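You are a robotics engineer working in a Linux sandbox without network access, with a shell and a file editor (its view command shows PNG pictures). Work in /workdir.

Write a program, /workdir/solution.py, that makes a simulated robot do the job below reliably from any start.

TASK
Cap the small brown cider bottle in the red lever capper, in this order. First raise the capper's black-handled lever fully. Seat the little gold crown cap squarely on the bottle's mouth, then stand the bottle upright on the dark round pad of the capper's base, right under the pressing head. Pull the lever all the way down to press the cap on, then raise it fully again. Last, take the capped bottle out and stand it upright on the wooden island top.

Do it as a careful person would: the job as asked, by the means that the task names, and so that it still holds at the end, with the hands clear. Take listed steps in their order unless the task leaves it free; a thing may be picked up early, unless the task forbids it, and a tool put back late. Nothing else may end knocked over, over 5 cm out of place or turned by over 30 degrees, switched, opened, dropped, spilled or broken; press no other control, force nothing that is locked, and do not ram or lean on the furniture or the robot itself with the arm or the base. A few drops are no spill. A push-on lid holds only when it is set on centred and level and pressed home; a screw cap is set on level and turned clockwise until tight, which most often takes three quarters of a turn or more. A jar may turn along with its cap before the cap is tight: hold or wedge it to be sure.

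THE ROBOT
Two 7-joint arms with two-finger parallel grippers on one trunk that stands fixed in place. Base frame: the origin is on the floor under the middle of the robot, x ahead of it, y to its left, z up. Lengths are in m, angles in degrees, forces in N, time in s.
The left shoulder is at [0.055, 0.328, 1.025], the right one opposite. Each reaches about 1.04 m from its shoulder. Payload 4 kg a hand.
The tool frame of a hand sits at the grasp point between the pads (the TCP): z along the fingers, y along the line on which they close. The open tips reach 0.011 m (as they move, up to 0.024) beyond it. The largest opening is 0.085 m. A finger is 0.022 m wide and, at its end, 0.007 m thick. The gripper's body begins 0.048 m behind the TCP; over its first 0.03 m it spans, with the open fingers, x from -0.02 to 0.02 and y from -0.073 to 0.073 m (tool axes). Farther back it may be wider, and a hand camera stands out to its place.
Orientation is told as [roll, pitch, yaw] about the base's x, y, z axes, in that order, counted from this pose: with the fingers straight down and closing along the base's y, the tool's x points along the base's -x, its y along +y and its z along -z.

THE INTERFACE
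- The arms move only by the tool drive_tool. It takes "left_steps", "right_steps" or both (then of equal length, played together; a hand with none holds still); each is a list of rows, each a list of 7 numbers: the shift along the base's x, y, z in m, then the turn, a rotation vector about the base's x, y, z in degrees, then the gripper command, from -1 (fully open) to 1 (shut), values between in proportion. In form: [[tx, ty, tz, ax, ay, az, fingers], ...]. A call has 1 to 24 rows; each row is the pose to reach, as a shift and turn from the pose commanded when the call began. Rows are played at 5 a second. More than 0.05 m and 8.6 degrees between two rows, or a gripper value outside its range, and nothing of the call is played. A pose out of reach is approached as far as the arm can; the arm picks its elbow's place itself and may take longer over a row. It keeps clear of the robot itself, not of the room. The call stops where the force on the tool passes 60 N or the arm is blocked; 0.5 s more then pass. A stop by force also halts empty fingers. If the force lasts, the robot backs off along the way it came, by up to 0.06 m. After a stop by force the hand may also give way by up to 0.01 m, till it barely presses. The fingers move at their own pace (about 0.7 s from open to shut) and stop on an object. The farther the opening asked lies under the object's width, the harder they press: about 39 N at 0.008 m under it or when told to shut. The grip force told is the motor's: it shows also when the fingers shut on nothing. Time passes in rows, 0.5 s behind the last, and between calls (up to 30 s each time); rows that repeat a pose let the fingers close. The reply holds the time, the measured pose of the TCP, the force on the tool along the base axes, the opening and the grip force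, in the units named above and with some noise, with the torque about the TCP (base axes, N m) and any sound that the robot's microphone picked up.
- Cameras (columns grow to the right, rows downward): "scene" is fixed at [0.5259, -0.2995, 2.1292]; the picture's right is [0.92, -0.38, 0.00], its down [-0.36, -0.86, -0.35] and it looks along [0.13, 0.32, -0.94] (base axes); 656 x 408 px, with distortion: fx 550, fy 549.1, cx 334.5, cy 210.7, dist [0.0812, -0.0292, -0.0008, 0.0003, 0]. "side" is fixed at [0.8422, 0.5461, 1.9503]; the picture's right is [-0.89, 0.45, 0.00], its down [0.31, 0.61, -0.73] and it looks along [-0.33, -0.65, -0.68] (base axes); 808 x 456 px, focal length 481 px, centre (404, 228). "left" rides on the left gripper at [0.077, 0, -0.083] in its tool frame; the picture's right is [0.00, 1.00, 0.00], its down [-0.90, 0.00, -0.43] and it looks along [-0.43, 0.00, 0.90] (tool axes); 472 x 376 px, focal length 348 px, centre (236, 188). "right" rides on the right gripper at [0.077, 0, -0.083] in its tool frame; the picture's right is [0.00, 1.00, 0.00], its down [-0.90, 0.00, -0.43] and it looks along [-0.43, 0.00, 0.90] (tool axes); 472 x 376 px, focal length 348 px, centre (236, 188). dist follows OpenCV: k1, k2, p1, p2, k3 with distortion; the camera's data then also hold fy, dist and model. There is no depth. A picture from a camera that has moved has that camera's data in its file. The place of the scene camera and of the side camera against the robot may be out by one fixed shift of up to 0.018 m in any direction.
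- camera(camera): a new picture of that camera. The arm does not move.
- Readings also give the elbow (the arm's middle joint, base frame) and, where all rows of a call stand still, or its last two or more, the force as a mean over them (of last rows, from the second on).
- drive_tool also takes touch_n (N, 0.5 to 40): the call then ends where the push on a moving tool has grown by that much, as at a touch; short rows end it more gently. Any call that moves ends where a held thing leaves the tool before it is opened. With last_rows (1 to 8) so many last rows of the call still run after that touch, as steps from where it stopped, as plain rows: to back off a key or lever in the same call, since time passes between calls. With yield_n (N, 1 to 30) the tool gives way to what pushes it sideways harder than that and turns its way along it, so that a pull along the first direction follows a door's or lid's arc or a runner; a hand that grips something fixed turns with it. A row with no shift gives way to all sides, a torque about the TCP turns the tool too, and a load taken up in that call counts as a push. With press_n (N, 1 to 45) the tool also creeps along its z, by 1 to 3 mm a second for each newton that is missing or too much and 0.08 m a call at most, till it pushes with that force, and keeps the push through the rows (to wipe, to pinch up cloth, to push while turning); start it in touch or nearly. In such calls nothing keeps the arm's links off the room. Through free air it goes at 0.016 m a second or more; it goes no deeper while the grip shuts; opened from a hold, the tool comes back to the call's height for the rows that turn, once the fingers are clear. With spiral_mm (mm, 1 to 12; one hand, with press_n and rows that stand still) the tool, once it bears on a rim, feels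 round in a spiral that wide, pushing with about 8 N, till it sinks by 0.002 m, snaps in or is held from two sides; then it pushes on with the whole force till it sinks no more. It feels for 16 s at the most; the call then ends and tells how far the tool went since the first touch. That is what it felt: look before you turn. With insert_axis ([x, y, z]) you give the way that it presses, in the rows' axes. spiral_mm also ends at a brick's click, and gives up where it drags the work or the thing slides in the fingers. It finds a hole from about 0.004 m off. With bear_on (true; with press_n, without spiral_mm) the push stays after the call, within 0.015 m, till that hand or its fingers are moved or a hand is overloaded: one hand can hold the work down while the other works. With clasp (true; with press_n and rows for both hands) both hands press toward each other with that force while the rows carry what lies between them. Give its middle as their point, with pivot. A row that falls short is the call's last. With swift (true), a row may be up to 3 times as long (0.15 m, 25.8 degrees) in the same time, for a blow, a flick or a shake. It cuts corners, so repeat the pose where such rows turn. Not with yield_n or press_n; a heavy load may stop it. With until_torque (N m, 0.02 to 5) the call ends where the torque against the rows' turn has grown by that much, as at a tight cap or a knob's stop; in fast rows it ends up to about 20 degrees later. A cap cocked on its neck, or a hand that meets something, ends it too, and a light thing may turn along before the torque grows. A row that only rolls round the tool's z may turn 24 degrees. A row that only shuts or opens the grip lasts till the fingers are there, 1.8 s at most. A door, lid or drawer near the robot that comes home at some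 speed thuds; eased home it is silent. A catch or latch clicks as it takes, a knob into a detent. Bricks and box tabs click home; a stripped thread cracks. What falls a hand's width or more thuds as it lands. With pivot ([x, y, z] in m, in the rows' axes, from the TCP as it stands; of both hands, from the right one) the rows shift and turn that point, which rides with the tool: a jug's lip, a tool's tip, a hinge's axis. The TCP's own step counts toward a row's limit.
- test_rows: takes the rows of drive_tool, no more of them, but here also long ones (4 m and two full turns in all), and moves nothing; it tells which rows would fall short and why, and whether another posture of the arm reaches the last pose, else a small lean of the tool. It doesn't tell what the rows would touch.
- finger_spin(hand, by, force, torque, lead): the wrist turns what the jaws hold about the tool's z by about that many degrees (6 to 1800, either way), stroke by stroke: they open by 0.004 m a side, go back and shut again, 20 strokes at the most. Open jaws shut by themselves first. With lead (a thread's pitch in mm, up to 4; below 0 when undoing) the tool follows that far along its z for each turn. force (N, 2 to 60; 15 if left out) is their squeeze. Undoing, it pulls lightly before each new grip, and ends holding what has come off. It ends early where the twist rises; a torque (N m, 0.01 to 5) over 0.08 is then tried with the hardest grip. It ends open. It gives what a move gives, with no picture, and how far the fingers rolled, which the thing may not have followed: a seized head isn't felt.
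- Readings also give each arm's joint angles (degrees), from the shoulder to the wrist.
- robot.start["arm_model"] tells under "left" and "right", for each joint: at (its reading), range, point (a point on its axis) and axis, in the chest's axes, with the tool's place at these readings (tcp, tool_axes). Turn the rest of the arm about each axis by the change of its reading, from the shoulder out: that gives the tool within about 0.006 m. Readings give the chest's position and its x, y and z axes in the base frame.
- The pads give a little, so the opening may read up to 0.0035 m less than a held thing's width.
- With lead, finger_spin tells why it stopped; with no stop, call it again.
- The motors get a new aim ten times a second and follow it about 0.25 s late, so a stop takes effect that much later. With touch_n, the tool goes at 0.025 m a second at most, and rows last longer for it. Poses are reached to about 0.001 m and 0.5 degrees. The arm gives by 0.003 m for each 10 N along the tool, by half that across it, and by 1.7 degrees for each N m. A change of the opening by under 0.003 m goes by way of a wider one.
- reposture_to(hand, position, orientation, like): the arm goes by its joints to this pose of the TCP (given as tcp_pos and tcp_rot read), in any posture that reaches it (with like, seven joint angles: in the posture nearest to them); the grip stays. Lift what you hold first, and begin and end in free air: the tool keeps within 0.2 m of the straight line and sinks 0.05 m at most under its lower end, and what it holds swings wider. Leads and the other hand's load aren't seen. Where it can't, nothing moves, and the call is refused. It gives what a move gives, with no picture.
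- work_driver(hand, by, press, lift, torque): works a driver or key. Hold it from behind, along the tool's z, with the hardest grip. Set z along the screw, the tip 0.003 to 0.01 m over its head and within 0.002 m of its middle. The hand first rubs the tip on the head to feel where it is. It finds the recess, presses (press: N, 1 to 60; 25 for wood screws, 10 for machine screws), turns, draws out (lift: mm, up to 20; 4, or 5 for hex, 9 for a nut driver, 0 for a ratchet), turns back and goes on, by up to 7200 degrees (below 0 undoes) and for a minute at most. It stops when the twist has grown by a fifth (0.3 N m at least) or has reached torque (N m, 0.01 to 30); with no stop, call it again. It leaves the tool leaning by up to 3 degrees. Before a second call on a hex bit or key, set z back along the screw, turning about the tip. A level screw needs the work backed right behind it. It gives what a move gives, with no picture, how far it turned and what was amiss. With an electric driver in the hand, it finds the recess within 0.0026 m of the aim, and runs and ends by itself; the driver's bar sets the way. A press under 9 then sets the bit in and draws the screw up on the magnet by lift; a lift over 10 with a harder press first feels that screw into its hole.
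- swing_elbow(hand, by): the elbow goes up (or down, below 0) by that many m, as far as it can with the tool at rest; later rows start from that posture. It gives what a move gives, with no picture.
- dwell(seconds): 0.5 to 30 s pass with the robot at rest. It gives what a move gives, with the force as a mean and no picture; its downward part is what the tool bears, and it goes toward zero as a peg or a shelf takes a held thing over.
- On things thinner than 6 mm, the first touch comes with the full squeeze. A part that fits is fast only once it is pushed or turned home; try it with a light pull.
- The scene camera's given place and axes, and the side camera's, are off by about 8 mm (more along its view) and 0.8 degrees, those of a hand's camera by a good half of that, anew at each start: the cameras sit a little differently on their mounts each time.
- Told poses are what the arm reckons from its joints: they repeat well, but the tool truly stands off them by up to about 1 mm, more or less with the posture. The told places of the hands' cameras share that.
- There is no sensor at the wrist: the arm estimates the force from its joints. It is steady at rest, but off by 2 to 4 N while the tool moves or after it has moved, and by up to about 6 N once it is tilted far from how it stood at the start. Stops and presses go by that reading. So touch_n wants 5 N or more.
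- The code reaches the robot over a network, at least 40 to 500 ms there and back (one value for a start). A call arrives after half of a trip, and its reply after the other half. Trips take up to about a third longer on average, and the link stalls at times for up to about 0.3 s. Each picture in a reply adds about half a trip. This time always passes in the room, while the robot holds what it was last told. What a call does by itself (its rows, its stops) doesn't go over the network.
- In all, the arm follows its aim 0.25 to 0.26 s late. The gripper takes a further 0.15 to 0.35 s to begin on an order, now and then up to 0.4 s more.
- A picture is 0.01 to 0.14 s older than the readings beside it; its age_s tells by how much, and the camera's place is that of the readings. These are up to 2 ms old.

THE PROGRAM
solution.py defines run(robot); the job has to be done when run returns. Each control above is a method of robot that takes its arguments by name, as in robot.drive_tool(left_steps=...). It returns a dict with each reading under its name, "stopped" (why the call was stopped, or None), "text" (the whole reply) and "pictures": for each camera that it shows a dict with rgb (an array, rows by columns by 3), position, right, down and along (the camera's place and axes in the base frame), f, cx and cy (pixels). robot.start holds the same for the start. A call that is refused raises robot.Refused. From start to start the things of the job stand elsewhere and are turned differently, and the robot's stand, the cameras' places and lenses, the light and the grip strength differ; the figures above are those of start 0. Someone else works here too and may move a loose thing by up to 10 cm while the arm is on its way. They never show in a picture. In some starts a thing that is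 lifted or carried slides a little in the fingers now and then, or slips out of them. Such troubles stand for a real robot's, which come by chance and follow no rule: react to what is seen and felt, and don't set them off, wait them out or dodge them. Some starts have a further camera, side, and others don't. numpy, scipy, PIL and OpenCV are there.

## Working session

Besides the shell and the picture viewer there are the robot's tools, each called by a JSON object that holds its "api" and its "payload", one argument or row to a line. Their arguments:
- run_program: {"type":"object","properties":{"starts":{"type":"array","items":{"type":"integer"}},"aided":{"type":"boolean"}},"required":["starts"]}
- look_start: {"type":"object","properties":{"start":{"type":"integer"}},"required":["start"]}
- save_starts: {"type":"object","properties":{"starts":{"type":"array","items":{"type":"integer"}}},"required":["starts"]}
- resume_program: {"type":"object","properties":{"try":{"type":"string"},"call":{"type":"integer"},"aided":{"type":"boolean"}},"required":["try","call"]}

Start 0 reads:
t: 0.0
left_tcp_pos: [0.3736, 0.3355, 1.1292]
left_tcp_rot: [-0.3, -0.1, -0.4]
left_wrist_force: [0.0, 0.0, 0.0]
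left_torque: [0.0, 0.0, 0.0]
left_width: 0.0851
left_gripper_force: 0.0
left_joint angles: [-106.6, -14.4, -83.5, 89.9, -14.6, 91.8, -156.7]
left_elbow: [0.0811, 0.22, 1.4311]
right_tcp_pos: [0.3738, -0.3353, 1.1294]
right_tcp_rot: [0.0, -0.1, 0.1]
right_wrist_force: [0.0, 0.0, 0.0]
right_torque: [0.0, 0.0, 0.0]
right_width: 0.0851
right_gripper_force: 0.1
right_joint angles: [-109.7, -22.0, -76.3, 89.9, -21.5, 95.2, -147.6]
right_elbow: [0.1052, -0.1731, 1.413]
chest position: [-0.0, 0.0001, 1.025]
chest axes: [[1.0, 0.0, 0.0], [0.0, 1.0, 0.0], [0.0, 0.0, 1.0]]
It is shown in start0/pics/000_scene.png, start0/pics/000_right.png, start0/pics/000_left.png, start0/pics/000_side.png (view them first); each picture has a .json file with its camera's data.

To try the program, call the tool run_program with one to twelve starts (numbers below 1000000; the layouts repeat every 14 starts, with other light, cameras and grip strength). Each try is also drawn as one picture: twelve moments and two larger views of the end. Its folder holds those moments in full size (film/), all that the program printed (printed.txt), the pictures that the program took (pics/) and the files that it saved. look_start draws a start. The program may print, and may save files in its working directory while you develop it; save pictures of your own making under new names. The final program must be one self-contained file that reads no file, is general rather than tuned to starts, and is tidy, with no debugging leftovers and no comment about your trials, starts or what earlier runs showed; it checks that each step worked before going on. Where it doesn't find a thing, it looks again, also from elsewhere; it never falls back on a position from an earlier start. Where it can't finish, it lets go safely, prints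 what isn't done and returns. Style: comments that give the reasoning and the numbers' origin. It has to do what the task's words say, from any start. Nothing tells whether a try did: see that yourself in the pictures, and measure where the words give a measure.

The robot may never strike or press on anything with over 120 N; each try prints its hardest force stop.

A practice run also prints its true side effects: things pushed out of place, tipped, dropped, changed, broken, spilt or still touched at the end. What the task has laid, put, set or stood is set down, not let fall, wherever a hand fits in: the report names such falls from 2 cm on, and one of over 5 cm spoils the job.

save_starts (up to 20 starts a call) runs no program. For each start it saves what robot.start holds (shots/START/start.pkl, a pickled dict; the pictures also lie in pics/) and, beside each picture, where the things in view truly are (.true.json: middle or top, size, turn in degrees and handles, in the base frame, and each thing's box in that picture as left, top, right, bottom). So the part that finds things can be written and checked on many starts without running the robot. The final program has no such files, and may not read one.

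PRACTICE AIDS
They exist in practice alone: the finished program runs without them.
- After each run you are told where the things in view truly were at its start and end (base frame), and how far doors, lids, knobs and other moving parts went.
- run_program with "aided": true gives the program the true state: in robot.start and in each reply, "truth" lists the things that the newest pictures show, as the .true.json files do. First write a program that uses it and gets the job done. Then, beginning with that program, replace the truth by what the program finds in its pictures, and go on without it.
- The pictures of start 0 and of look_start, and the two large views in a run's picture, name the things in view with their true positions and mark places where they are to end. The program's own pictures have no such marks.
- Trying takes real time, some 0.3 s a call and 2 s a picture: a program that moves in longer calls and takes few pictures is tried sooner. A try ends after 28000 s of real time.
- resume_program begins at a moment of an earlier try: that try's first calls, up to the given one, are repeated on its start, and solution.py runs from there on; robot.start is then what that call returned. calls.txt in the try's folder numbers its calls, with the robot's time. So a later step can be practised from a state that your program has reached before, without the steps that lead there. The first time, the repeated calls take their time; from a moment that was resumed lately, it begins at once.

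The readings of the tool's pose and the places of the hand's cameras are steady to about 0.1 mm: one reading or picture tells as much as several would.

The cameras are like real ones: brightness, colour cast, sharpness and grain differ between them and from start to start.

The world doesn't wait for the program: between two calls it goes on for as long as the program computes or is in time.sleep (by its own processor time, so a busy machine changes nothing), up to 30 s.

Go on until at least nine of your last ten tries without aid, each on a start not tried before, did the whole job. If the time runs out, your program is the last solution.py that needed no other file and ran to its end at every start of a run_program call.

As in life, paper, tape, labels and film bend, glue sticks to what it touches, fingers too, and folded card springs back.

```bash
cd /workdir; ls -laR . | head -50; cat start0/pics/*.json; nproc; free -g; python3 -V; pip list 2>/dev/null
```

```text
.:
total 16
drwxr-xr-x  4 agent agent 4096 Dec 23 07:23 .
drwxr-xr-x 22 root  root  4096 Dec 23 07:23 ..
drwxr-xr-x  2 agent agent 4096 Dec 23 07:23 pics
drwxr-xr-x  3 agent agent 4096 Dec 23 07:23 start0

./pics:
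total 8
drwxr-xr-x 2 agent agent 4096 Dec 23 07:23 .
drwxr-xr-x 4 agent agent 4096 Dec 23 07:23 ..

./start0:
total 12
drwxr-xr-x 3 agent agent 4096 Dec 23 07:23 .
drwxr-xr-x 4 agent agent 4096 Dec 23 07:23 ..
drwxr-xr-x 2 agent agent 4096 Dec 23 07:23 pics

./start0/pics:
total 1368
drwxr-xr-x 2 agent agent   4096 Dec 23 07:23 .
drwxr-xr-x 3 agent agent   4096 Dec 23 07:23 ..
-rw-r--r-- 1 agent agent    197 Jan  1  1970 000_left.json
-rw-r--r-- 1 agent agent 194594 Jan  1  1970 000_left.png
-rw-r--r-- 1 agent agent    196 Jan  1  1970 000_right.json
-rw-r--r-- 1 agent agent 223671 Jan  1  1970 000_right.png
-rw-r--r-- 1 agent agent    278 Jan  1  1970 000_scene.json
-rw-r--r-- 1 agent agent 354465 Jan  1  1970 000_scene.png
-rw-r--r-- 1 agent agent    198 Jan  1  1970 000_side.json
-rw-r--r-- 1 agent agent 594832 Jan  1  1970 000_side.png
{"position": [0.2971, 0.3366, 1.2116], "right": [0.0071, 1.0, -0.0053], "down": [0.9015, -0.0041, 0.4327], "along": [0.4326, -0.0079, -0.9015], "f": 347.5, "cx": 236.0, "cy": 188.0, "age_s": 0.025}{"position": [0.297, -0.3345, 1.2134], "right": [-0.0013, 1.0, -0.0001], "down": [0.9017, 0.0013, 0.4324], "along": [0.4324, 0.0004, -0.9017], "f": 347.5, "cx": 236.0, "cy": 188.0, "age_s": 0.049}{"position": [0.5259, -0.2995, 2.1292], "right": [0.9234, -0.3838, 0.0], "down": [-0.3593, -0.8645, -0.3514], "along": [0.1349, 0.3245, -0.9362], "f": 550.0, "cx": 334.5, "cy": 210.7, "fy": 549.1, "dist": [0.0812, -0.0292, -0.0008, 0.0003, 0], "model": "radial", "age_s": 0.046}{"position": [0.8422, 0.5461, 1.9503], "right": [-0.8946, 0.4468, 0.0], "down": [0.3051, 0.6109, -0.7306], "along": [-0.3264, -0.6536, -0.6828], "f": 481.0, "cx": 404.0, "cy": 228.0, "age_s": 0.044}2
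               total        used        free      shared  buff/cache   available
Mem:               3           0           3           0           0           3
Swap:              0           0           0
Python 3.13.15
```

View /workdir/start0/pics/000_scene.png

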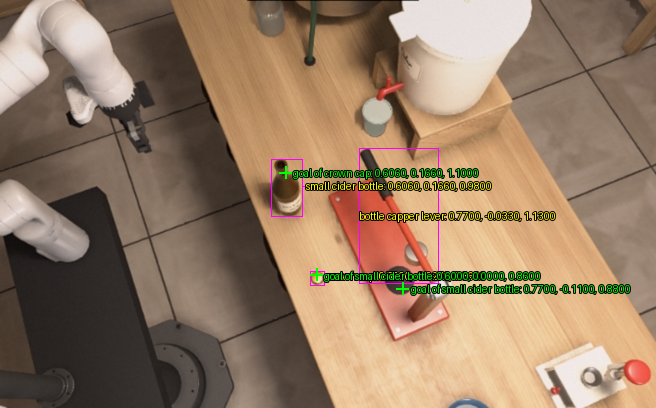

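View /workdir/start0/pics/000_side.png

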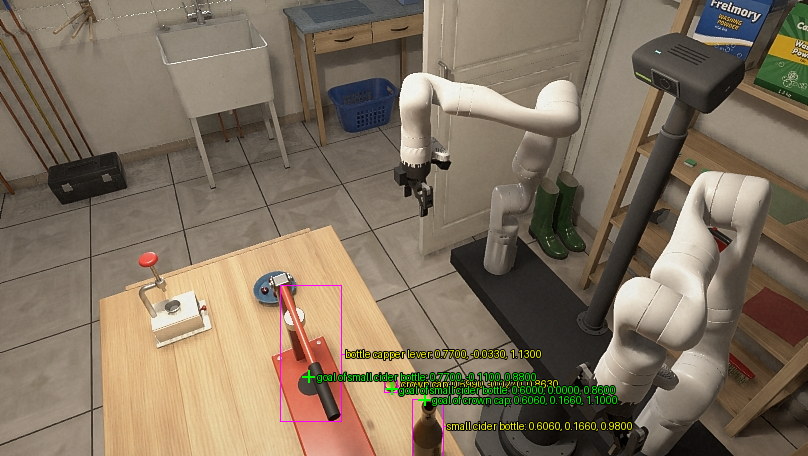

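View /workdir/start0/pics/000_left.png

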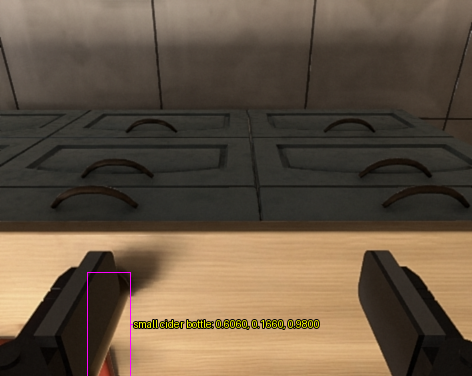

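View /workdir/start0/pics/000_right.png

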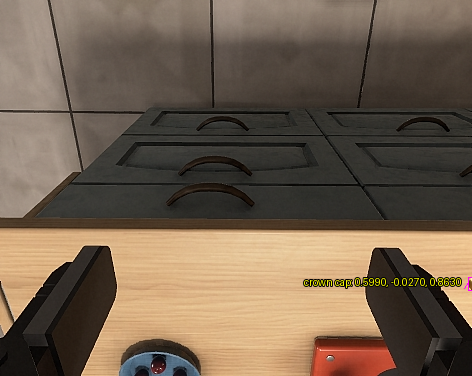

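{"api": "save_starts", "payload": {
  "starts": [0,1,2,3,4,5,6,7,8,9,10,11,12,13,14,15,16,17,18,19]
}}

```text
shots/0: start.pkl, pics/000_scene.true.json, pics/000_right.true.json, pics/000_left.true.json, pics/000_side.true.json
shots/1: start.pkl, pics/000_scene.true.json, pics/000_right.true.json, pics/000_left.true.json, pics/000_side.true.json
shots/2: start.pkl, pics/000_scene.true.json, pics/000_right.true.json, pics/000_left.true.json, pics/000_side.true.json
shots/3: start.pkl, pics/000_scene.true.json, pics/000_right.true.json, pics/000_left.true.json, pics/000_side.true.json
shots/4: start.pkl, pics/000_scene.true.json, pics/000_right.true.json, pics/000_left.true.json, pics/000_side.true.json
shots/5: start.pkl, pics/000_scene.true.json, pics/000_right.true.json, pics/000_left.true.json, pics/000_side.true.json
shots/6: start.pkl, pics/000_scene.true.json, pics/000_right.true.json, pics/000_left.true.json, pics/000_side.true.json
shots/7: start.pkl, pics/000_scene.true.json, pics/000_right.true.json, pics/000_left.true.json, pics/000_side.true.json
shots/8: start.pkl, pics/000_scene.true.json, pics/000_right.true.json, pics/000_left.true.json, pics/000_side.true.json
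shots/9: start.pkl, pics/000_scene.true.json, pics/000_right.true.json, pics/000_left.true.json, pics/000_side.true.json
shots/10: start.pkl, pics/000_scene.true.json, pics/000_right.true.json, pics/000_left.true.json, pics/000_side.true.json
shots/11: start.pkl, pics/000_scene.true.json, pics/000_right.true.json, pics/000_left.true.json, pics/000_side.true.json
shots/12: start.pkl, pics/000_scene.true.json, pics/000_right.true.json, pics/000_left.true.json, pics/000_side.true.json
shots/13: start.pkl, pics/000_scene.true.json, pics/000_right.true.json, pics/000_left.true.json, pics/000_side.true.json
shots/14: start.pkl, pics/000_scene.true.json, pics/000_right.true.json, pics/000_left.true.json, pics/000_side.true.json
shots/15: start.pkl, pics/000_scene.true.json, pics/000_right.true.json, pics/000_left.true.json, pics/000_side.true.json
shots/16: start.pkl, pics/000_scene.true.json, pics/000_right.true.json, pics/000_left.true.json, pics/000_side.true.json
shots/17: start.pkl, pics/000_scene.true.json, pics/000_right.true.json, pics/000_left.true.json, pics/000_side.true.json
shots/18: start.pkl, pics/000_scene.true.json, pics/000_right.true.json, pics/000_left.true.json, pics/000_side.true.json
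shots/19: start.pkl, pics/000_scene.true.json, pics/000_right.true.json, pics/000_left.true.json, pics/000_side.true.json
```

```bash
cd /workdir; ls shots/0 shots/0/pics shots/1/pics; cat shots/0/pics/000_scene.true.json; echo; cat shots/1/pics/000_scene.true.json; echo; python3 -c "
import pickle
s=pickle.load(open('shots/0/start.pkl','rb'))
for k,v in s.items():
    if k=='pictures':
        for c,p in v.items(): print(c,{a:(b if a!='rgb' else b.shape) for a,b in p.items()})
    else: print(k,repr(v))
"
```

```text
shots/0:
pics
start.pkl

shots/0/pics:
000_left.json
000_left.png
000_left.true.json
000_right.json
000_right.png
000_right.true.json
000_scene.json
000_scene.png
000_scene.true.json
000_side.json
000_side.png
000_side.true.json

shots/1/pics:
000_left.json
000_left.png
000_left.true.json
000_right.json
000_right.png
000_right.true.json
000_scene.json
000_scene.png
000_scene.true.json
000_side.json
000_side.png
000_side.true.json
{"time_s": 0.0, "things": [{"name": "bottle capper lever", "centre": [0.77, -0.033, 1.13], "handles": [[0.77, 0.068, 1.123]], "moves": "turns", "axis": [-1.0, 0.0, 0.0], "pivot": [0.77, -0.195, 1.16], "now": 10.0, "shut_open": [-88.0, 10.0], "box": [359, 148, 438, 283]}, {"name": "crown cap", "centre": [0.599, -0.027, 0.863], "size": [0.031, 0.029, 0.006], "yaw": -116.0, "tilt": 0, "foot_top_z": [0.86, 0.866], "box": [310, 271, 324, 285]}, {"name": "small cider bottle mouth", "top": [0.606, 0.166, 1.1], "size": [0.036, 0.036], "yaw": 10.0}, {"name": "small cider bottle", "centre": [0.606, 0.166, 0.98], "size": [0.062, 0.062, 0.24], "yaw": 10.0, "tilt": 0, "foot_top_z": [0.86, 1.1], "box": [271, 159, 302, 216]}, {"name": "bottle capper bottle stand", "top": [0.77, -0.11, 0.88], "size": [0.07, 0.07], "yaw": -180.0}, {"name": "bottling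 island", "top": [0.6, 0.0, 0.86], "size": [1.2, 0.13], "yaw": 90.0}]}
{"time_s": 0.0, "things": [{"name": "bottle capper lever", "centre": [0.765, -0.033, 1.13], "handles": [[0.765, 0.068, 1.123]], "moves": "turns", "axis": [-1.0, 0.0, 0.0], "pivot": [0.765, -0.195, 1.16], "now": 10.0, "shut_open": [-88.0, 10.0], "box": [254, 175, 325, 242]}, {"name": "crown cap", "centre": [0.564, -0.013, 0.863], "size": [0.031, 0.029, 0.006], "yaw": 150.0, "tilt": 0, "foot_top_z": [0.86, 0.866], "box": [326, 271, 335, 279]}, {"name": "small cider bottle mouth", "top": [0.587, 0.242, 1.1], "size": [0.036, 0.036], "yaw": 86.0}, {"name": "small cider bottle", "centre": [0.587, 0.242, 0.98], "size": [0.062, 0.062, 0.24], "yaw": 86.0, "tilt": 0, "foot_top_z": [0.86, 1.1], "box": [259, 305, 285, 330]}, {"name": "bottle capper bottle stand", "top": [0.765, -0.11, 0.88], "size": [0.07, 0.07], "yaw": -180.0}, {"name": "bottling island", "top": [0.6, 0.0, 0.86], "size": [1.2, 0.13], "yaw": 90.0}]}
stopped None
text 't: 0.0\nleft_tcp_pos: [0.3736, 0.3355, 1.1292]\nleft_tcp_rot: [-0.3, -0.1, -0.4]\nleft_wrist_force: [0.0, 0.0, 0.0]\nleft_torque: [0.0, 0.0, 0.0]\nleft_width: 0.0851\nleft_gripper_force: 0.0\nleft_joint angles: [-106.6, -14.4, -83.5, 89.9, -14.6, 91.8, -156.7]\nleft_elbow: [0.0811, 0.22, 1.4311]\nright_tcp_pos: [0.3738, -0.3353, 1.1294]\nright_tcp_rot: [0.0, -0.1, 0.1]\nright_wrist_force: [0.0, 0.0, 0.0]\nright_torque: [0.0, 0.0, 0.0]\nright_width: 0.0851\nright_gripper_force: 0.1\nright_joint angles: [-109.7, -22.0, -76.3, 89.9, -21.5, 95.2, -147.6]\nright_elbow: [0.1052, -0.1731, 1.413]\nchest position: [-0.0, 0.0001, 1.025]\nchest axes: [[1.0, 0.0, 0.0], [0.0, 1.0, 0.0], [0.0, 0.0, 1.0]]'
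t 0.0
left_tcp_pos [0.3736, 0.3355, 1.1292]
left_tcp_rot [-0.3, -0.1, -0.4]
left_wrist_force [0.0, 0.0, 0.0]
left_torque [0.0, 0.0, 0.0]
left_width 0.0851
left_gripper_force 0.0
left_joint angles [-106.6, -14.4, -83.5, 89.9, -14.6, 91.8, -156.7]
left_elbow [0.0811, 0.22, 1.4311]
right_tcp_pos [0.3738, -0.3353, 1.1294]
right_tcp_rot [0.0, -0.1, 0.1]
right_wrist_force [0.0, 0.0, 0.0]
right_torque [0.0, 0.0, 0.0]
right_width 0.0851
right_gripper_force 0.1
right_joint angles [-109.7, -22.0, -76.3, 89.9, -21.5, 95.2, -147.6]
right_elbow [0.1052, -0.1731, 1.413]
chest position [-0.0, 0.0001, 1.025]
chest axes [[1.0, 0.0, 0.0], [0.0, 1.0, 0.0], [0.0, 0.0, 1.0]]
scene {'position': array([ 0.5259, -0.2995,  2.1292]), 'right': array([ 0.9234, -0.3838,  0.    ]), 'down': array([-0.3593, -0.8645, -0.3514]), 'along': array([ 0.1349,  0.3245, -0.9362]), 'f': 550.0, 'cx': 334.5, 'cy': 210.7, 'fy': 549.1, 'dist': array([ 0.0812, -0.0292, -0.0008,  0.0003,  0.    ]), 'model': 'radial', 'age_s': 0.046, 'rgb': (408, 656, 3)}
right {'position': array([ 0.297 , -0.3345,  1.2134]), 'right': array([-1.3e-03,  1.0e+00, -1.0e-04]), 'down': array([0.9017, 0.0013, 0.4324]), 'along': array([ 4.324e-01,  4.000e-04, -9.017e-01]), 'f': 347.5, 'cx': 236.0, 'cy': 188.0, 'age_s': 0.049, 'rgb': (376, 472, 3)}
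left {'position': array([0.2971, 0.3366, 1.2116]), 'right': array([ 0.0071,  1.    , -0.0053]), 'down': array([ 0.9015, -0.0041,  0.4327]), 'along': array([ 0.4326, -0.0079, -0.9015]), 'f': 347.5, 'cx': 236.0, 'cy': 188.0, 'age_s': 0.025, 'rgb': (376, 472, 3)}
side {'position': array([0.8422, 0.5461, 1.9503]), 'right': array([-0.8946,  0.4468,  0.    ]), 'down': array([ 0.3051,  0.6109, -0.7306]), 'along': array([-0.3264, -0.6536, -0.6828]), 'f': 481.0, 'cx': 404.0, 'cy': 228.0, 'age_s': 0.044, 'rgb': (456, 808, 3)}
arm_model {'left': {'at': [-106.65, -14.45, -83.48, 89.88, -14.62, 91.76, -156.67], 'range': [[-175.0, 175.0], [-126.0, 126.0], [-175.0, 175.0], [2.0, 145.0], [-175.0, 175.0], [-117.0, 117.0], [-175.0, 175.0]], 'point': [[0.06, 0.33, -0.1284], [0.0549, 0.3285, 0.0], [0.0638, 0.2764, 0.2037], [0.0813, 0.2204, 0.4059], [0.2756, 0.2959, 0.4106], [0.3732, 0.337, 0.4138], [0.3735, 0.3361, 0.2464]], 'axis': [[0.0, 0.0, -1.0], [-0.9581, -0.2865, 0.0], [0.0715, -0.239, 0.9684], [-0.3843, 0.8893, 0.2478], [0.9206, 0.3894, 0.0303], [-0.3894, 0.921, -0.0046], [0.0015, -0.0044, -1.0]], 'slides': [False, False, False, False, False, False, False], 'tcp': [0.3737, 0.3355, 0.1043], 'tool_axes': [[-1.0, 0.0072, -0.0015], [0.0072, 1.0, -0.0044], [0.0015, -0.0044, -1.0]]}, 'right': {'at': [-109.71, -22.0, -76.31, 89.86, -21.51, 95.16, -147.55], 'range': [[-175.0, 175.0], [-126.0, 126.0], [-175.0, 175.0], [2.0, 145.0], [-175.0, 175.0], [-117.0, 117.0], [-175.0, 175.0]], 'point': [[0.06, -0.33, -0.1284], [0.0549, -0.3282, 0.0], [0.0755, -0.2518, 0.1951], [0.1055, -0.1728, 0.3878], [0.2841, -0.279, 0.4044], [0.3733, -0.3354, 0.4141], [0.3736, -0.3352, 0.2466]], 'axis': [[0.0, 0.0, 1.0], [0.9414, -0.3373, 0.0], [-0.1264, -0.3527, -0.9272], [0.5267, 0.7682, -0.364], [-0.8409, 0.5334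, -0.091], [0.5356, 0.8445, 0.0012], [-0.0015, -0.0005, 1.0]], 'slides': [False, False, False, False, False, False, False], 'tcp': [0.3738, -0.3351, 0.1046], 'tool_axes': [[-1.0, -0.0011, -0.0015], [-0.0011, 1.0, 0.0005], [0.0015, 0.0005, -1.0]]}}
```

```bash
cd /workdir; cat > tab.py <<'E'
import json,pickle,glob,sys
import numpy as np
for s in range(int(sys.argv[1]),int(sys.argv[2])):
    st=pickle.load(open(f'shots/{s}/start.pkl','rb'))
    th={}
    for f in glob.glob(f'shots/{s}/pics/*.true.json'):
        for t in json.load(open(f))['things']: th[t['name']]=t
    L=th.get('bottle capper lever',{});
    print(s,'piv',L.get('pivot'),'ax',L.get('axis'),'now',L.get('now'),'h',L.get('handles'),'pad',th.get('bottle capper bottle stand',{}).get('top'),'cap',th.get('crown cap',{}).get('centre'),th.get('crown cap',{}).get('tilt'),'bot',th.get('small cider bottle',{}).get('centre'),th.get('small cider bottle',{}).get('size'),'isl',th.get('bottling island',{}).get('top'),th.get('bottling island',{}).get('yaw'))
    p=st['pictures']['scene']
    print('    ',list(st['pictures']),p['position'],p['along'],p['rgb'].shape,p['f'],st['left_tcp_pos'],st['right_tcp_pos'],st['chest position'], [n for n in th if n not in ('bottle capper lever','crown cap','small cider bottle','small cider bottle mouth','bottle capper bottle stand','bottling island')])
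E
python3 tab.py 0 20
python3 -c "
from PIL import Image
ims=[Image.open(f'shots/{s}/pics/000_scene.png') for s in range(14)]
for k in range(3):
    sub=ims[k*6:k*6+6]
    W=max(i.width for i in sub);H=max(i.height for i in sub)
    o=Image.new('RGB',(W*2,H*3))
    for j,i in enumerate(sub): o.paste(i,((j%2)*W,(j//2)*H))
    o.save(f'pics/m{k}.png')
"
```

```text
0 piv [0.77, -0.195, 1.16] ax [-1.0, 0.0, 0.0] now 10.0 h [[0.77, 0.068, 1.123]] pad [0.77, -0.11, 0.88] cap [0.599, -0.027, 0.863] 0 bot [0.606, 0.166, 0.98] [0.062, 0.062, 0.24] isl [0.6, 0.0, 0.86] 90.0
     ['scene', 'right', 'left', 'side'] [ 0.5259 -0.2995  2.1292] [ 0.1349  0.3245 -0.9362] (408, 656, 3) 550.0 [0.3736, 0.3355, 1.1292] [0.3738, -0.3353, 1.1294] [-0.0, 0.0001, 1.025] []
1 piv [0.765, -0.195, 1.16] ax [-1.0, 0.0, 0.0] now 10.0 h [[0.765, 0.068, 1.123]] pad [0.765, -0.11, 0.88] cap [0.564, -0.013, 0.863] 0 bot [0.587, 0.242, 0.98] [0.062, 0.062, 0.24] isl [0.6, 0.0, 0.86] 90.0
     ['scene', 'right', 'left', 'side'] [0.3243 0.2222 2.1212] [ 0.3215 -0.3242 -0.8897] (408, 656, 3) 328.1 [0.3737, 0.3347, 1.1294] [0.3739, -0.3352, 1.1295] [-0.0, 0.0001, 1.0248] []
2 piv [0.73, -0.229, 1.16] ax [-1.0, 0.0, 0.0] now 10.0 h [[0.73, 0.034, 1.123]] pad [0.73, -0.144, 0.88] cap [0.555, 0.019, 0.863] 0 bot [0.572, 0.194, 0.98] [0.062, 0.062, 0.24] isl [0.6, 0.0, 0.86] 90.0
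     ['scene', 'right', 'left', 'side'] [ 0.3968 -0.0852  2.178 ] [ 0.2487  0.0369 -0.9679] (408, 656, 3) 548.8 [0.3735, 0.3357, 1.1294] [0.374, -0.3347, 1.1295] [-0.0, -0.0001, 1.0247] []
3 piv [0.802, -0.195, 1.16] ax [-1.0, 0.0, 0.0] now 10.0 h [[0.802, 0.068, 1.123]] pad [0.802, -0.11, 0.88] cap [0.619, 0.015, 0.863] 0 bot [0.578, 0.247, 0.98] [0.062, 0.062, 0.24] isl [0.6, 0.0, 0.86] 90.0
     ['scene', 'right', 'left', 'side'] [0.605  0.1987 2.1706] [-0.0023 -0.2888 -0.9574] (408, 656, 3) 424.0 [0.3742, 0.335, 1.1297] [0.3736, -0.3358, 1.1299] [0.0, 0.0001, 1.0249] []
4 piv [0.73, -0.247, 1.16] ax [-1.0, 0.0, 0.0] now 10.0 h [[0.73, 0.016, 1.123]] pad [0.73, -0.162, 0.88] cap [0.621, -0.078, 0.863] 0 bot [0.585, 0.186, 0.98] [0.062, 0.062, 0.24] isl [0.6, 0.0, 0.86] 90.0
     ['scene', 'right', 'left', 'side'] [ 0.4166 -0.1544  2.1771] [ 0.2004  0.0949 -0.9751] (408, 656, 3) 550.0 [0.374, 0.3347, 1.1294] [0.3738, -0.3347, 1.1291] [-0.0001, 0.0001, 1.0248] []
5 piv [0.818, -0.245, 1.16] ax [-1.0, 0.0, 0.0] now 10.0 h [[0.818, 0.018, 1.123]] pad [0.818, -0.16, 0.88] cap [0.577, -0.102, 0.863] 0 bot [0.589, 0.131, 0.98] [0.062, 0.062, 0.24] isl [0.6, -0.05, 0.86] 90.0
     ['scene', 'right', 'left', 'side'] [ 1.7478 -0.9572  2.0645] [-0.6927  0.4973 -0.5224] (408, 656, 3) 550.0 [0.373, 0.3354, 1.1289] [0.3738, -0.3353, 1.1296] [-0.0001, -0.0001, 1.0249] []
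6 piv [0.73, -0.186, 1.16] ax [-1.0, 0.0, 0.0] now 10.0 h [[0.73, 0.077, 1.123]] pad [0.73, -0.101, 0.88] cap [0.605, 0.065, 0.863] 0 bot [0.65, 0.266, 0.98] [0.062, 0.062, 0.24] isl [0.6, 0.05, 0.86] 90.0
     ['scene', 'right', 'left', 'side'] [ 0.4473 -0.2934  2.1138] [ 0.2167  0.3391 -0.9155] (408, 656, 3) 550.0 [0.3737, 0.3354, 1.1295] [0.3739, -0.3355, 1.1294] [0.0001, -0.0001, 1.0246] []
7 piv [0.862, -0.145, 1.16] ax [-1.0, 0.0, 0.0] now 10.0 h [[0.862, 0.118, 1.123]] pad [0.862, -0.06, 0.88] cap [0.644, 0.012, 0.863] 0 bot [0.645, 0.265, 0.98] [0.062, 0.062, 0.24] isl [0.65, 0.05, 0.86] 90.0
     ['scene', 'right', 'left', 'side'] [ 0.3072 -0.0535  2.116 ] [ 0.4587  0.1045 -0.8824] (408, 656, 3) 419.6 [0.3733, 0.3352, 1.1294] [0.3738, -0.3351, 1.1293] [0.0001, 0.0001, 1.0249] []
8 piv [0.767, -0.195, 1.16] ax [-1.0, 0.0, 0.0] now 10.0 h [[0.767, 0.068, 1.123]] pad [0.767, -0.11, 0.88] cap [0.564, -0.035, 0.863] 0 bot [0.596, 0.182, 0.98] [0.062, 0.062, 0.24] isl [0.6, 0.0, 0.86] 90.0
     ['scene', 'right', 'left', 'side'] [0.3655 0.1656 2.142 ] [ 0.2909 -0.283  -0.914 ] (408, 656, 3) 349.2 [0.3733, 0.3354, 1.1293] [0.3739, -0.3354, 1.1297] [-0.0001, -0.0001, 1.0249] []
9 piv [0.678, -0.195, 1.16] ax [-1.0, 0.0, 0.0] now 10.0 h [[0.678, 0.068, 1.123]] pad [0.678, -0.11, 0.88] cap [0.552, -0.003, 0.863] 0 bot [0.595, 0.257, 0.98] [0.062, 0.062, 0.24] isl [0.6, 0.0, 0.86] 90.0
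     ['scene', 'right', 'left', 'side'] [0.4906 0.3482 2.0946] [ 0.0513 -0.4709 -0.8807] (408, 656, 3) 354.8 [0.3732, 0.3359, 1.1294] [0.3736, -0.3352, 1.1294] [0.0001, 0.0, 1.0249] ['cider vat tap']
10 piv [0.73, -0.307, 1.16] ax [-1.0, 0.0, 0.0] now 10.0 h [[0.73, -0.044, 1.123]] pad [0.73, -0.222, 0.88] cap [0.63, -0.107, 0.863] 0 bot [0.631, 0.13, 0.98] [0.062, 0.062, 0.24] isl [0.6, -0.05, 0.86] 90.0
     ['scene', 'right', 'left', 'side'] [ 0.9244 -0.0552  2.1545] [-0.4136 -0.059  -0.9086] (408, 656, 3) 544.0 [0.3737, 0.3349, 1.1294] [0.374, -0.3355, 1.1296] [-0.0002, -0.0, 1.0248] ['bottle capper']
11 piv [0.697, -0.195, 1.16] ax [-1.0, 0.0, 0.0] now 10.0 h [[0.697, 0.068, 1.123]] pad [0.697, -0.11, 0.88] cap [0.548, -0.03, 0.863] 0 bot [0.593, 0.256, 0.98] [0.062, 0.062, 0.24] isl [0.6, 0.0, 0.86] 90.0
     ['scene', 'right', 'left', 'side'] [ 4.0280e-01 -6.0000e-04  2.1591e+00] [ 0.2253 -0.0508 -0.973 ] (408, 656, 3) 439.1 [0.3733, 0.3355, 1.1294] [0.3738, -0.3351, 1.1295] [-0.0, -0.0001, 1.0249] []
12 piv [0.794, -0.145, 1.16] ax [-1.0, 0.0, 0.0] now 10.0 h [[0.794, 0.118, 1.123]] pad [0.794, -0.06, 0.88] cap [0.59, 0.053, 0.863] 0 bot [0.565, 0.261, 0.98] [0.062, 0.062, 0.24] isl [0.6, 0.05, 0.86] 90.0
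     ['scene', 'right', 'left', 'side'] [ 0.5112 -0.0901  2.1694] [ 0.1429  0.1212 -0.9823] (408, 656, 3) 550.0 [0.3734, 0.3361, 1.1294] [0.3736, -0.3351, 1.1296] [-0.0001, -0.0, 1.0248] []
13 piv [0.73, -0.297, 1.16] ax [-1.0, 0.0, 0.0] now 10.0 h [[0.73, -0.034, 1.123]] pad [0.73, -0.212, 0.88] cap [0.612, -0.103, 0.863] 0 bot [0.569, 0.135, 0.98] [0.062, 0.062, 0.24] isl [0.6, -0.05, 0.86] 90.0
     ['scene', 'right', 'left', 'side'] [0.9083 0.589  1.9319] [-0.4103 -0.678  -0.6098] (408, 656, 3) 434.3 [0.3738, 0.3354, 1.1294] [0.374, -0.3357, 1.1291] [0.0, -0.0, 1.0247] []
14 piv [0.77, -0.195, 1.16] ax [-1.0, 0.0, 0.0] now 10.0 h [[0.77, 0.068, 1.123]] pad [0.77, -0.11, 0.88] cap [0.599, -0.027, 0.863] 0 bot [0.606, 0.166, 0.98] [0.062, 0.062, 0.24] isl [0.6, 0.0, 0.86] 90.0
     ['scene', 'right', 'left', 'side'] [0.3811 0.0655 2.1577] [ 0.285  -0.1793 -0.9416] (408, 656, 3) 362.4 [0.3732, 0.3359, 1.13] [0.3738, -0.3355, 1.1294] [-0.0001, 0.0, 1.0248] []
15 piv [0.765, -0.195, 1.16] ax [-1.0, 0.0, 0.0] now 10.0 h [[0.765, 0.068, 1.123]] pad [0.765, -0.11, 0.88] cap [0.564, -0.013, 0.863] 0 bot [0.587, 0.242, 0.98] [0.062, 0.062, 0.24] isl [0.6, 0.0, 0.86] 90.0
     ['scene', 'right', 'left', 'side'] [ 0.4574 -0.0255  2.1758] [ 0.2026 -0.0077 -0.9792] (408, 656, 3) 451.7 [0.3736, 0.3353, 1.1295] [0.3738, -0.3355, 1.1295] [-0.0, 0.0, 1.0249] []
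16 piv [0.73, -0.229, 1.16] ax [-1.0, 0.0, 0.0] now 10.0 h [[0.73, 0.034, 1.123]] pad [0.73, -0.144, 0.88] cap [0.555, 0.019, 0.863] 0 bot [0.572, 0.194, 0.98] [0.062, 0.062, 0.24] isl [0.6, 0.0, 0.86] 90.0
     ['scene', 'right', 'left', 'side'] [0.4593 0.1227 2.1817] [ 0.1333 -0.2492 -0.9592] (408, 656, 3) 364.1 [0.3734, 0.3351, 1.1294] [0.374, -0.3352, 1.1293] [-0.0002, -0.0001, 1.0249] []
17 piv [0.802, -0.195, 1.16] ax [-1.0, 0.0, 0.0] now 10.0 h [[0.802, 0.068, 1.123]] pad [0.802, -0.11, 0.88] cap [0.619, 0.015, 0.863] 0 bot [0.578, 0.247, 0.98] [0.062, 0.062, 0.24] isl [0.6, 0.0, 0.86] 90.0
     ['scene', 'right', 'left', 'side'] [ 0.3679 -0.0902  2.1625] [ 0.3122  0.0951 -0.9453] (408, 656, 3) 479.5 [0.3736, 0.3352, 1.1297] [0.3739, -0.3355, 1.1297] [0.0001, 0.0003, 1.0248] []
18 piv [0.73, -0.247, 1.16] ax [-1.0, 0.0, 0.0] now 10.0 h [[0.73, 0.016, 1.123]] pad [0.73, -0.162, 0.88] cap [0.621, -0.078, 0.863] 0 bot [0.585, 0.186, 0.98] [0.062, 0.062, 0.24] isl [0.6, 0.0, 0.86] 90.0
     ['scene', 'right', 'left', 'side'] [ 0.4927 -0.246   2.1648] [ 0.1226  0.2015 -0.9718] (408, 656, 3) 550.0 [0.3734, 0.3358, 1.1295] [0.3734, -0.3351, 1.1293] [0.0002, 0.0002, 1.0249] []
19 piv [0.818, -0.245, 1.16] ax [-1.0, 0.0, 0.0] now 10.0 h [[0.818, 0.018, 1.123]] pad [0.818, -0.16, 0.88] cap [0.577, -0.102, 0.863] 0 bot [0.589, 0.131, 0.98] [0.062, 0.062, 0.24] isl [0.6, -0.05, 0.86] 90.0
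     ['scene', 'right', 'left', 'side'] [0.4546 0.3102 2.1518] [ 0.2111 -0.4638 -0.8604] (408, 656, 3) 378.3 [0.3735, 0.3356, 1.1294] [0.3746, -0.3349, 1.1292] [0.0001, -0.0, 1.0247] []
```

View /workdir/pics/m0.png

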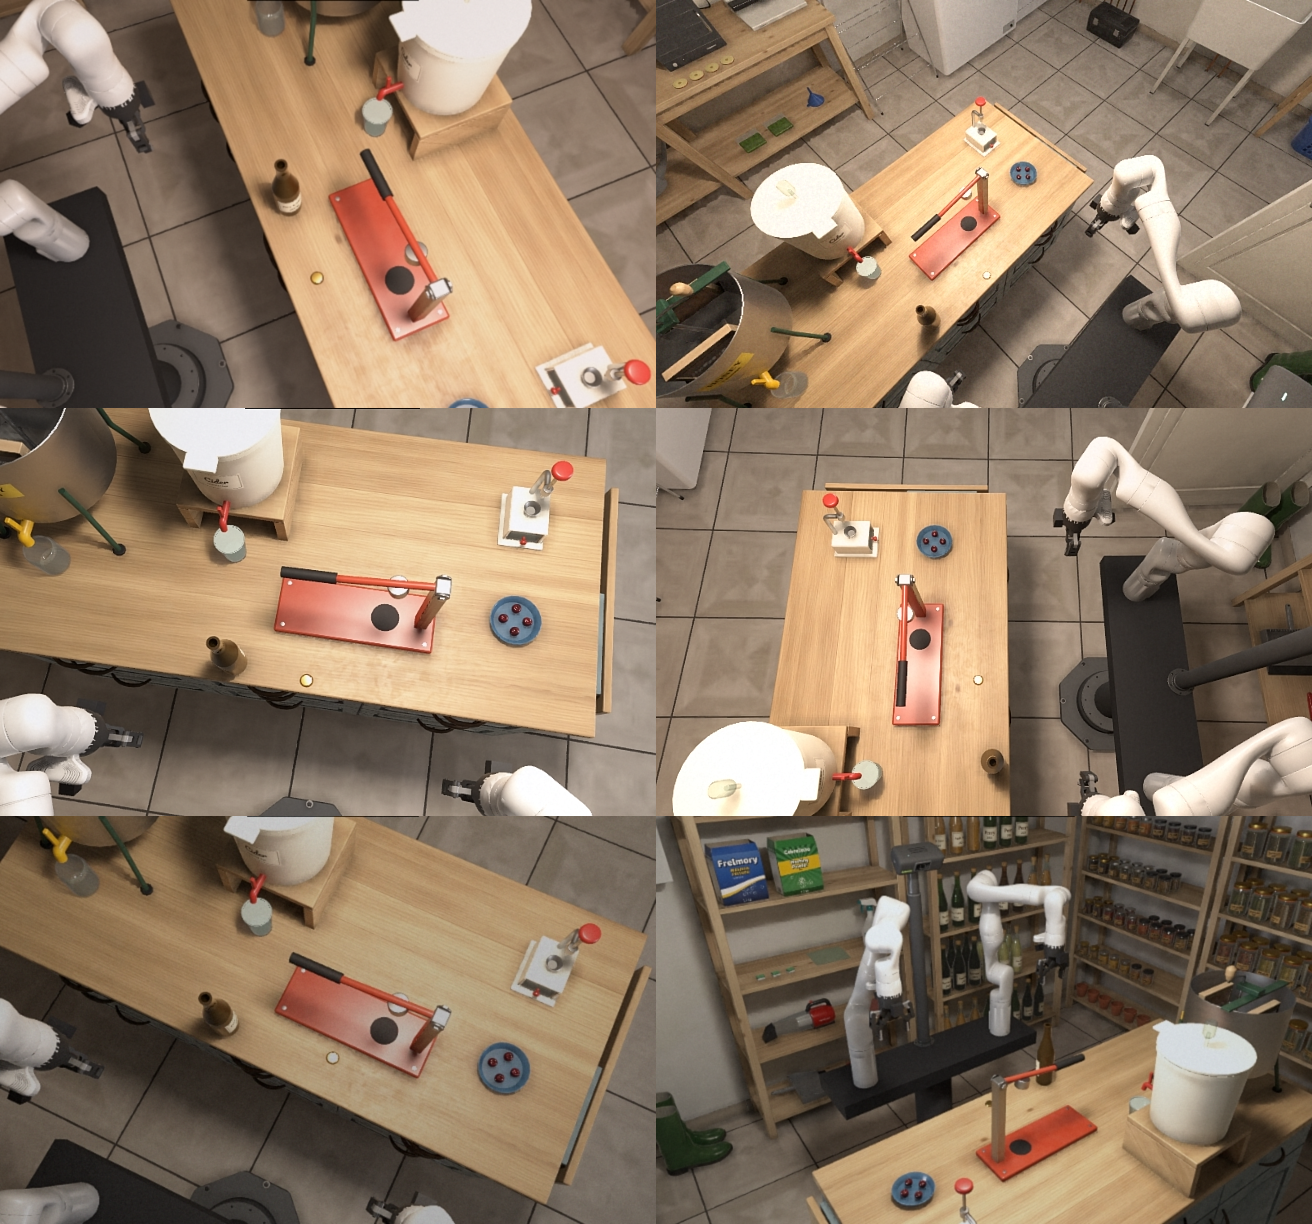

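View /workdir/pics/m1.png

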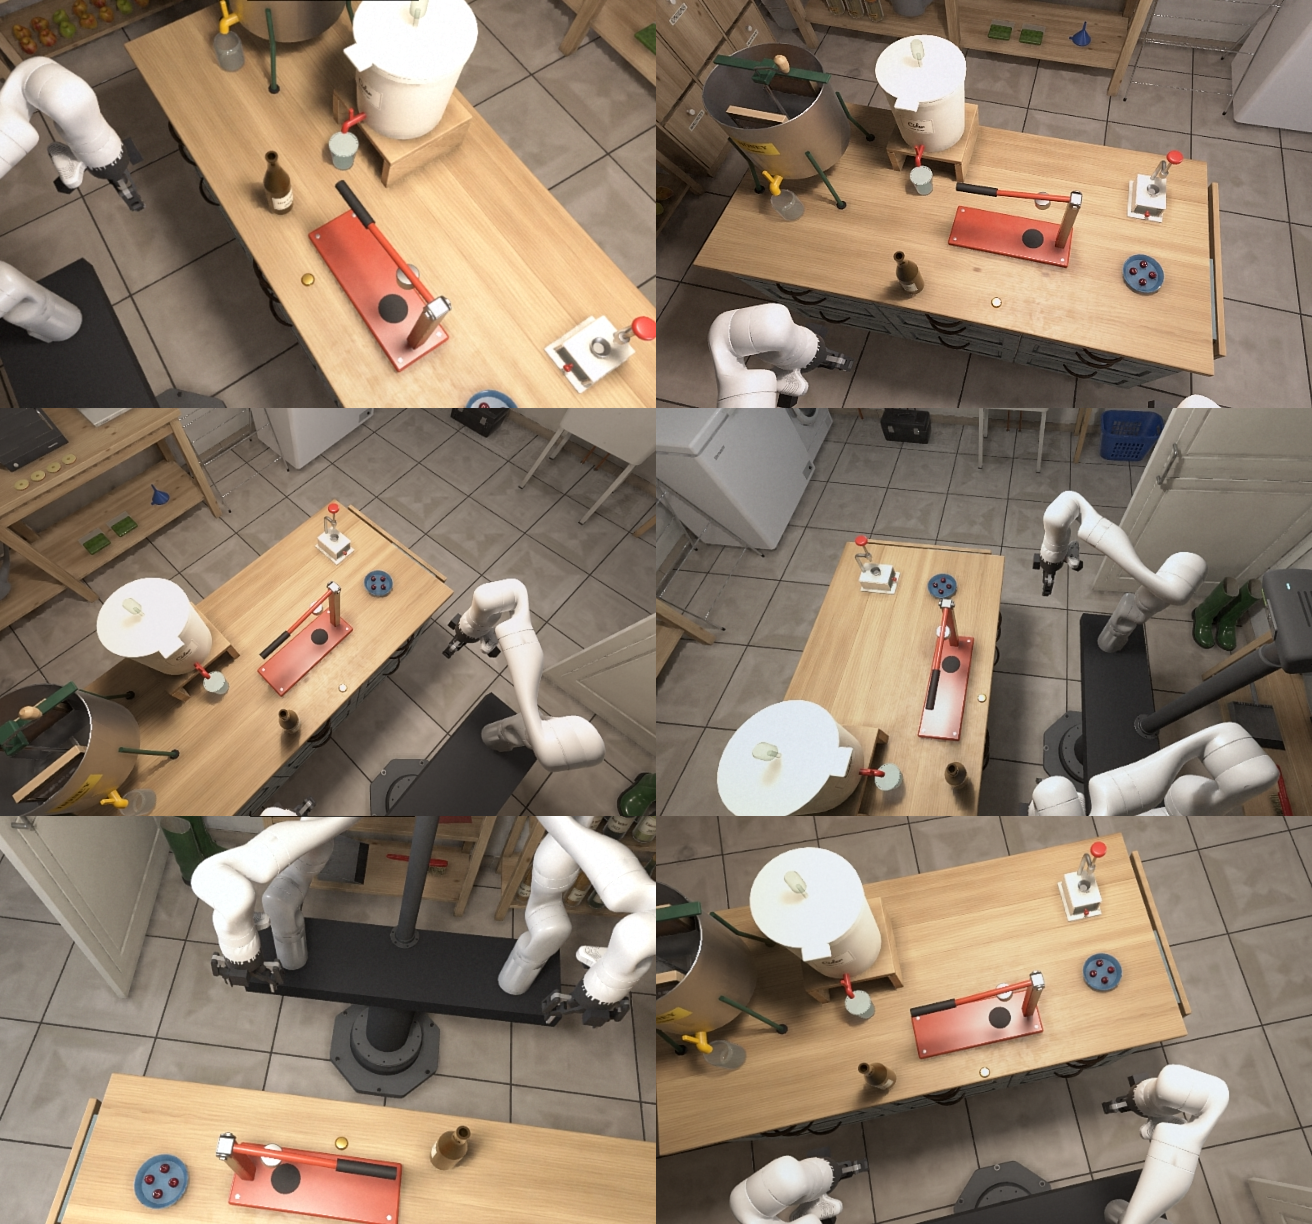

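```bash
mkdir -p /workdir/dev && cd /workdir && cat > dev/base.py <<'E'
import numpy as np, cv2, json, pickle, time
from scipy.spatial.transform import Rotation as Rot
R0=np.diag([-1.,1.,-1.])
def rot_of(rpy): return Rot.from_euler('xyz',rpy,degrees=True).as_matrix()@R0
def frame(z,xhint):
    z=np.array(z,float); z/=np.linalg.norm(z); x=np.array(xhint,float); x=x-z*(x@z); x/=np.linalg.norm(x)
    return np.column_stack([x,np.cross(z,x),z])
CAM_P=np.array([0.077,0,-0.083]); a=np.radians(25.5)
CAM_R=np.column_stack([[0,1,0],[-np.cos(a),0,-np.sin(a)],[-np.sin(a),0,np.cos(a)]])
class Rb:
    def __init__(s,robot):
        s.r=robot; s.last=robot.start; s.g={'left':-1.,'right':-1.}; s.log=[]
    def pose(s,h): return np.array(s.last[h+'_tcp_pos']),rot_of(s.last[h+'_tcp_rot'])
    def show(s,h,tag=''):
        l=s.last; print(tag,'t',l['t'],h,l[h+'_tcp_pos'],l[h+'_tcp_rot'],'F',l[h+'_wrist_force'],'T',l[h+'_torque'],'w',l[h+'_width'],l[h+'_gripper_force'],'J',l[h+'_joint angles'],'el',l[h+'_elbow'],'stop',l['stopped'])
    def rows(s,h,poses,g=None,**kw):
        if g is not None: s.g[h]=g
        for i in range(0,len(poses),24):
            p0,Q0=s.pose(h)
            rows=[[*map(float,p-p0),*map(float,Rot.from_matrix(Q@Q0.T).as_rotvec(degrees=True)),s.g[h]] for p,Q in poses[i:i+24]]
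            s.last=s.r.drive_tool(**{h+'_steps':rows},**kw)
            if s.last['stopped']: print('STOP',s.last['stopped']); break
        return s.last
    def move(s,h,p,Q=None,g=None,v=0.04,w=7.,**kw):
        p0,Q0=s.pose(h); Q=Q0 if Q is None else Q; p=np.array(p,float)
        rv=Rot.from_matrix(Q@Q0.T).as_rotvec()
        n=int(max(1,np.ceil(np.linalg.norm(p-p0)/v),np.ceil(np.degrees(np.linalg.norm(rv))/w)))
        return s.rows(h,[(p0+(p-p0)*k/n,Rot.from_rotvec(rv*k/n).as_matrix()@Q0) for k in range(1,n+1)],g,**kw)
    def grip(s,h,g):
        s.g[h]=g; s.last=s.r.drive_tool(**{h+'_steps':[[0,0,0,0,0,0,g]]*2}); return s.last
    def pic(s,c):
        s.last=s.r.camera(camera=c); s.log.append(s.last); return s.last['pictures'][c]
    def look(s,h,target,along,dist,xhint):
        along=np.array(along,float); along/=np.linalg.norm(along)
        d=-np.array(xhint,float); d-=along*(d@along); d/=np.linalg.norm(d)
        C=np.column_stack([np.cross(d,along),d,along]); Q=C@CAM_R.T
        s.move(h,np.array(target)-along*dist-Q@CAM_P,Q); s.show(h,'look'); return s.pic(h)
def truth(robot):
    t=robot.start['truth']
    if isinstance(t,dict): t=t.get('things',t)
    return {x['name']:x for x in t}
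E
cat > dev/e1.py <<'E'
def run(robot):
    print(robot.start['truth'])
    T=truth(robot); b=Rb(robot)
    piv=np.array(T['bottle capper lever']['pivot']); cap=np.array(T['crown cap']['centre']); mouth=np.array(T['small cider bottle mouth']['top'])
    r=b.move('right',[0.40,-0.3,1.3]); print(r['text']); print(r.keys(), r['pictures'].keys())
    b.look('right',piv+[-0.05,0.12,-0.2],[0.6,0,-0.8],0.62,[-1,0,0])
    b.look('right',cap,[0.43,0,-0.9],0.16,[-1,0,0])
    b.grip('right',0.2); b.pic('right'); b.show('right')
    b.grip('right',1); b.pic('right'); b.show('right')
    b.grip('right',-1)
    b.move('right',[0.5,-0.1,1.15])
    b.look('right',piv+[0,0.05,-0.02],[1,0,0],0.22,[0,0,-1])
    b.look('right',piv+[0,0.18,-0.02],[1,0,0],0.3,[0,0,-1])
    b.move('left',[0.45,0.3,1.25])
    b.look('left',mouth,[0.43,0,-0.9],0.16,[-1,0,0])
    b.move('left',[0.45,0.3,1.25])
    b.look('left',mouth+[0,0,-0.08],[1,0,0],0.32,[0,0,-1])
    b.pic('scene')
E
cat dev/base.py dev/e1.py > solution.py
```

```text
(no output)
```

{"api": "run_program", "payload": {
  "starts": [0],
  "aided": true
}}

```text
start 0: the program crashed; ended at 4 s after 3 calls; force stops 0; side effects: none; picture: runs/002_start0/film.png
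truly, at the start (base frame, m): bottle capper lever middle [0.77, -0.033, 1.13], turned to 10.0 degrees (shut -88.0, open 10.0); crown cap middle [0.599, -0.027, 0.863], turned -116.0 degrees; small cider bottle mouth top [0.606, 0.166, 1.1], turned 10.0 degrees; small cider bottle middle [0.606, 0.166, 0.98], turned 10.0 degrees; bottle capper bottle stand top [0.77, -0.11, 0.88], turned -180.0 degrees; bottling island top [0.6, 0.0, 0.86], turned 90.0 degrees
truly, at the end (base frame, m): bottle capper lever middle [0.77, -0.033, 1.13], turned to 10.0 degrees (shut -88.0, open 10.0); crown cap middle [0.599, -0.027, 0.863], turned -116.0 degrees; small cider bottle mouth top [0.606, 0.166, 1.1], turned 10.0 degrees; small cider bottle middle [0.606, 0.166, 0.98], turned 10.0 degrees; bottle capper bottle stand top [0.77, -0.11, 0.88], turned -180.0 degrees; bottling island top [0.6, 0.0, 0.86], turned 90.0 degrees
truly, parts that move: bottle capper lever turns from -88 (shut) to 10 (open) degrees: 10 at the start, 10 to 10 on the way, 10 at the end
 [0.3736, 0.3355, 1.1293]
left_tcp_rot: [-0.3, -0.1, -0.4]
left_wrist_force: [0.8, 0.2, 0.6]
left_torque: [-0.06, 0.14, 0.02]
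left_width: 0.0851
left_gripper_force: 0.1
left_joint angles: [-106.7, -14.4, -83.5, 89.9, -14.6, 91.8, -156.7]
left_elbow: [0.0811, 0.22, 1.4311]
right_tcp_pos: [0.3954, -0.3061, 1.2702]
right_tcp_rot: [0.0, -0.1, 0.1]
right_wrist_force: [-0.9, -1.0, 0.2]
right_torque: [0.09, -0.14, -0.11]
right_width: 0.0851
right_gripper_force: 0.0
right_joint angles: [-138.9, -12.0, -121.7, 55.6, -11.5, 117.5, -168.6]
right_elbow: [0.1201, -0.2581, 1.4351]
right hand out of reach, approached as far as the arm can: row 5 (row 5: joint 6 at its end (1 is at the shoulder); short by 0.031 m and 0.0 degrees)
right joints allow a turn about the tool's z of: [0.0, -350.0]
chest position: [-0.0, 0.0001, 1.025]
chest axes: [[1.0, 0.0, 0.0], [0.0, 1.0, 0.0], [0.0, 0.0, 1.0]]
dict_keys(['stopped', 'text', 't', 'left_tcp_pos', 'left_tcp_rot', 'left_wrist_force', 'left_torque', 'left_width', 'left_gripper_force', 'left_joint angles', 'left_elbow', 'right_tcp_pos', 'right_tcp_rot', 'right_wrist_force', 'right_torque', 'right_width', 'right_gripper_force', 'right_joint angles', 'right_elbow', 'right hand out of reach, approached as far as the arm can', "right joints allow a turn about the tool's z of", 'chest position', 'chest axes', 'truth', 'pictures']) dict_keys([])
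look t 3.9 right [0.3983, -0.2901, 1.2786] [0.1, -1.0, 0.0] F [-0.4, -1.6, -1.3] T [0.25, -0.14, -0.19] w 0.0851 0.0 J [-147.4, -10.2, -138.4, 53.6, -7.9, 117.6, -175.2] el [0.117, -0.274, 1.4379] stop None
Traceback (most recent call last):
  File "solution.py", line 48, in run
    b.look('right',cap,[0.43,0,-0.9],0.16,[-1,0,0])
    ~~~~~~^^^^^^^^^^^^^^^^^^^^^^^^^^^^^^^^^^^^^^^^^
  File "solution.py", line 37, in look
    s.move(h,np.array(target)-along*dist-Q@CAM_P,Q); s.show(h,'look'); return s.pic(h)
    ~~~~~~^^^^^^^^^^^^^^^^^^^^^^^^^^^^^^^^^^^^^^^^^
  File "solution.py", line 25, in move
    p0,Q0=s.pose(h); Q=Q0 if Q is None else Q; p=np.array(p,float)
          ~~~~~~^^^
  File "solution.py", line 13, in pose
    def pose(s,h): return np.array(s.last[h+'_tcp_pos']),rot_of(s.last[h+'_tcp_rot'])
                                   ~~~~~~^^^^^^^^^^^^^^
KeyError: 'right_tcp_pos'
```

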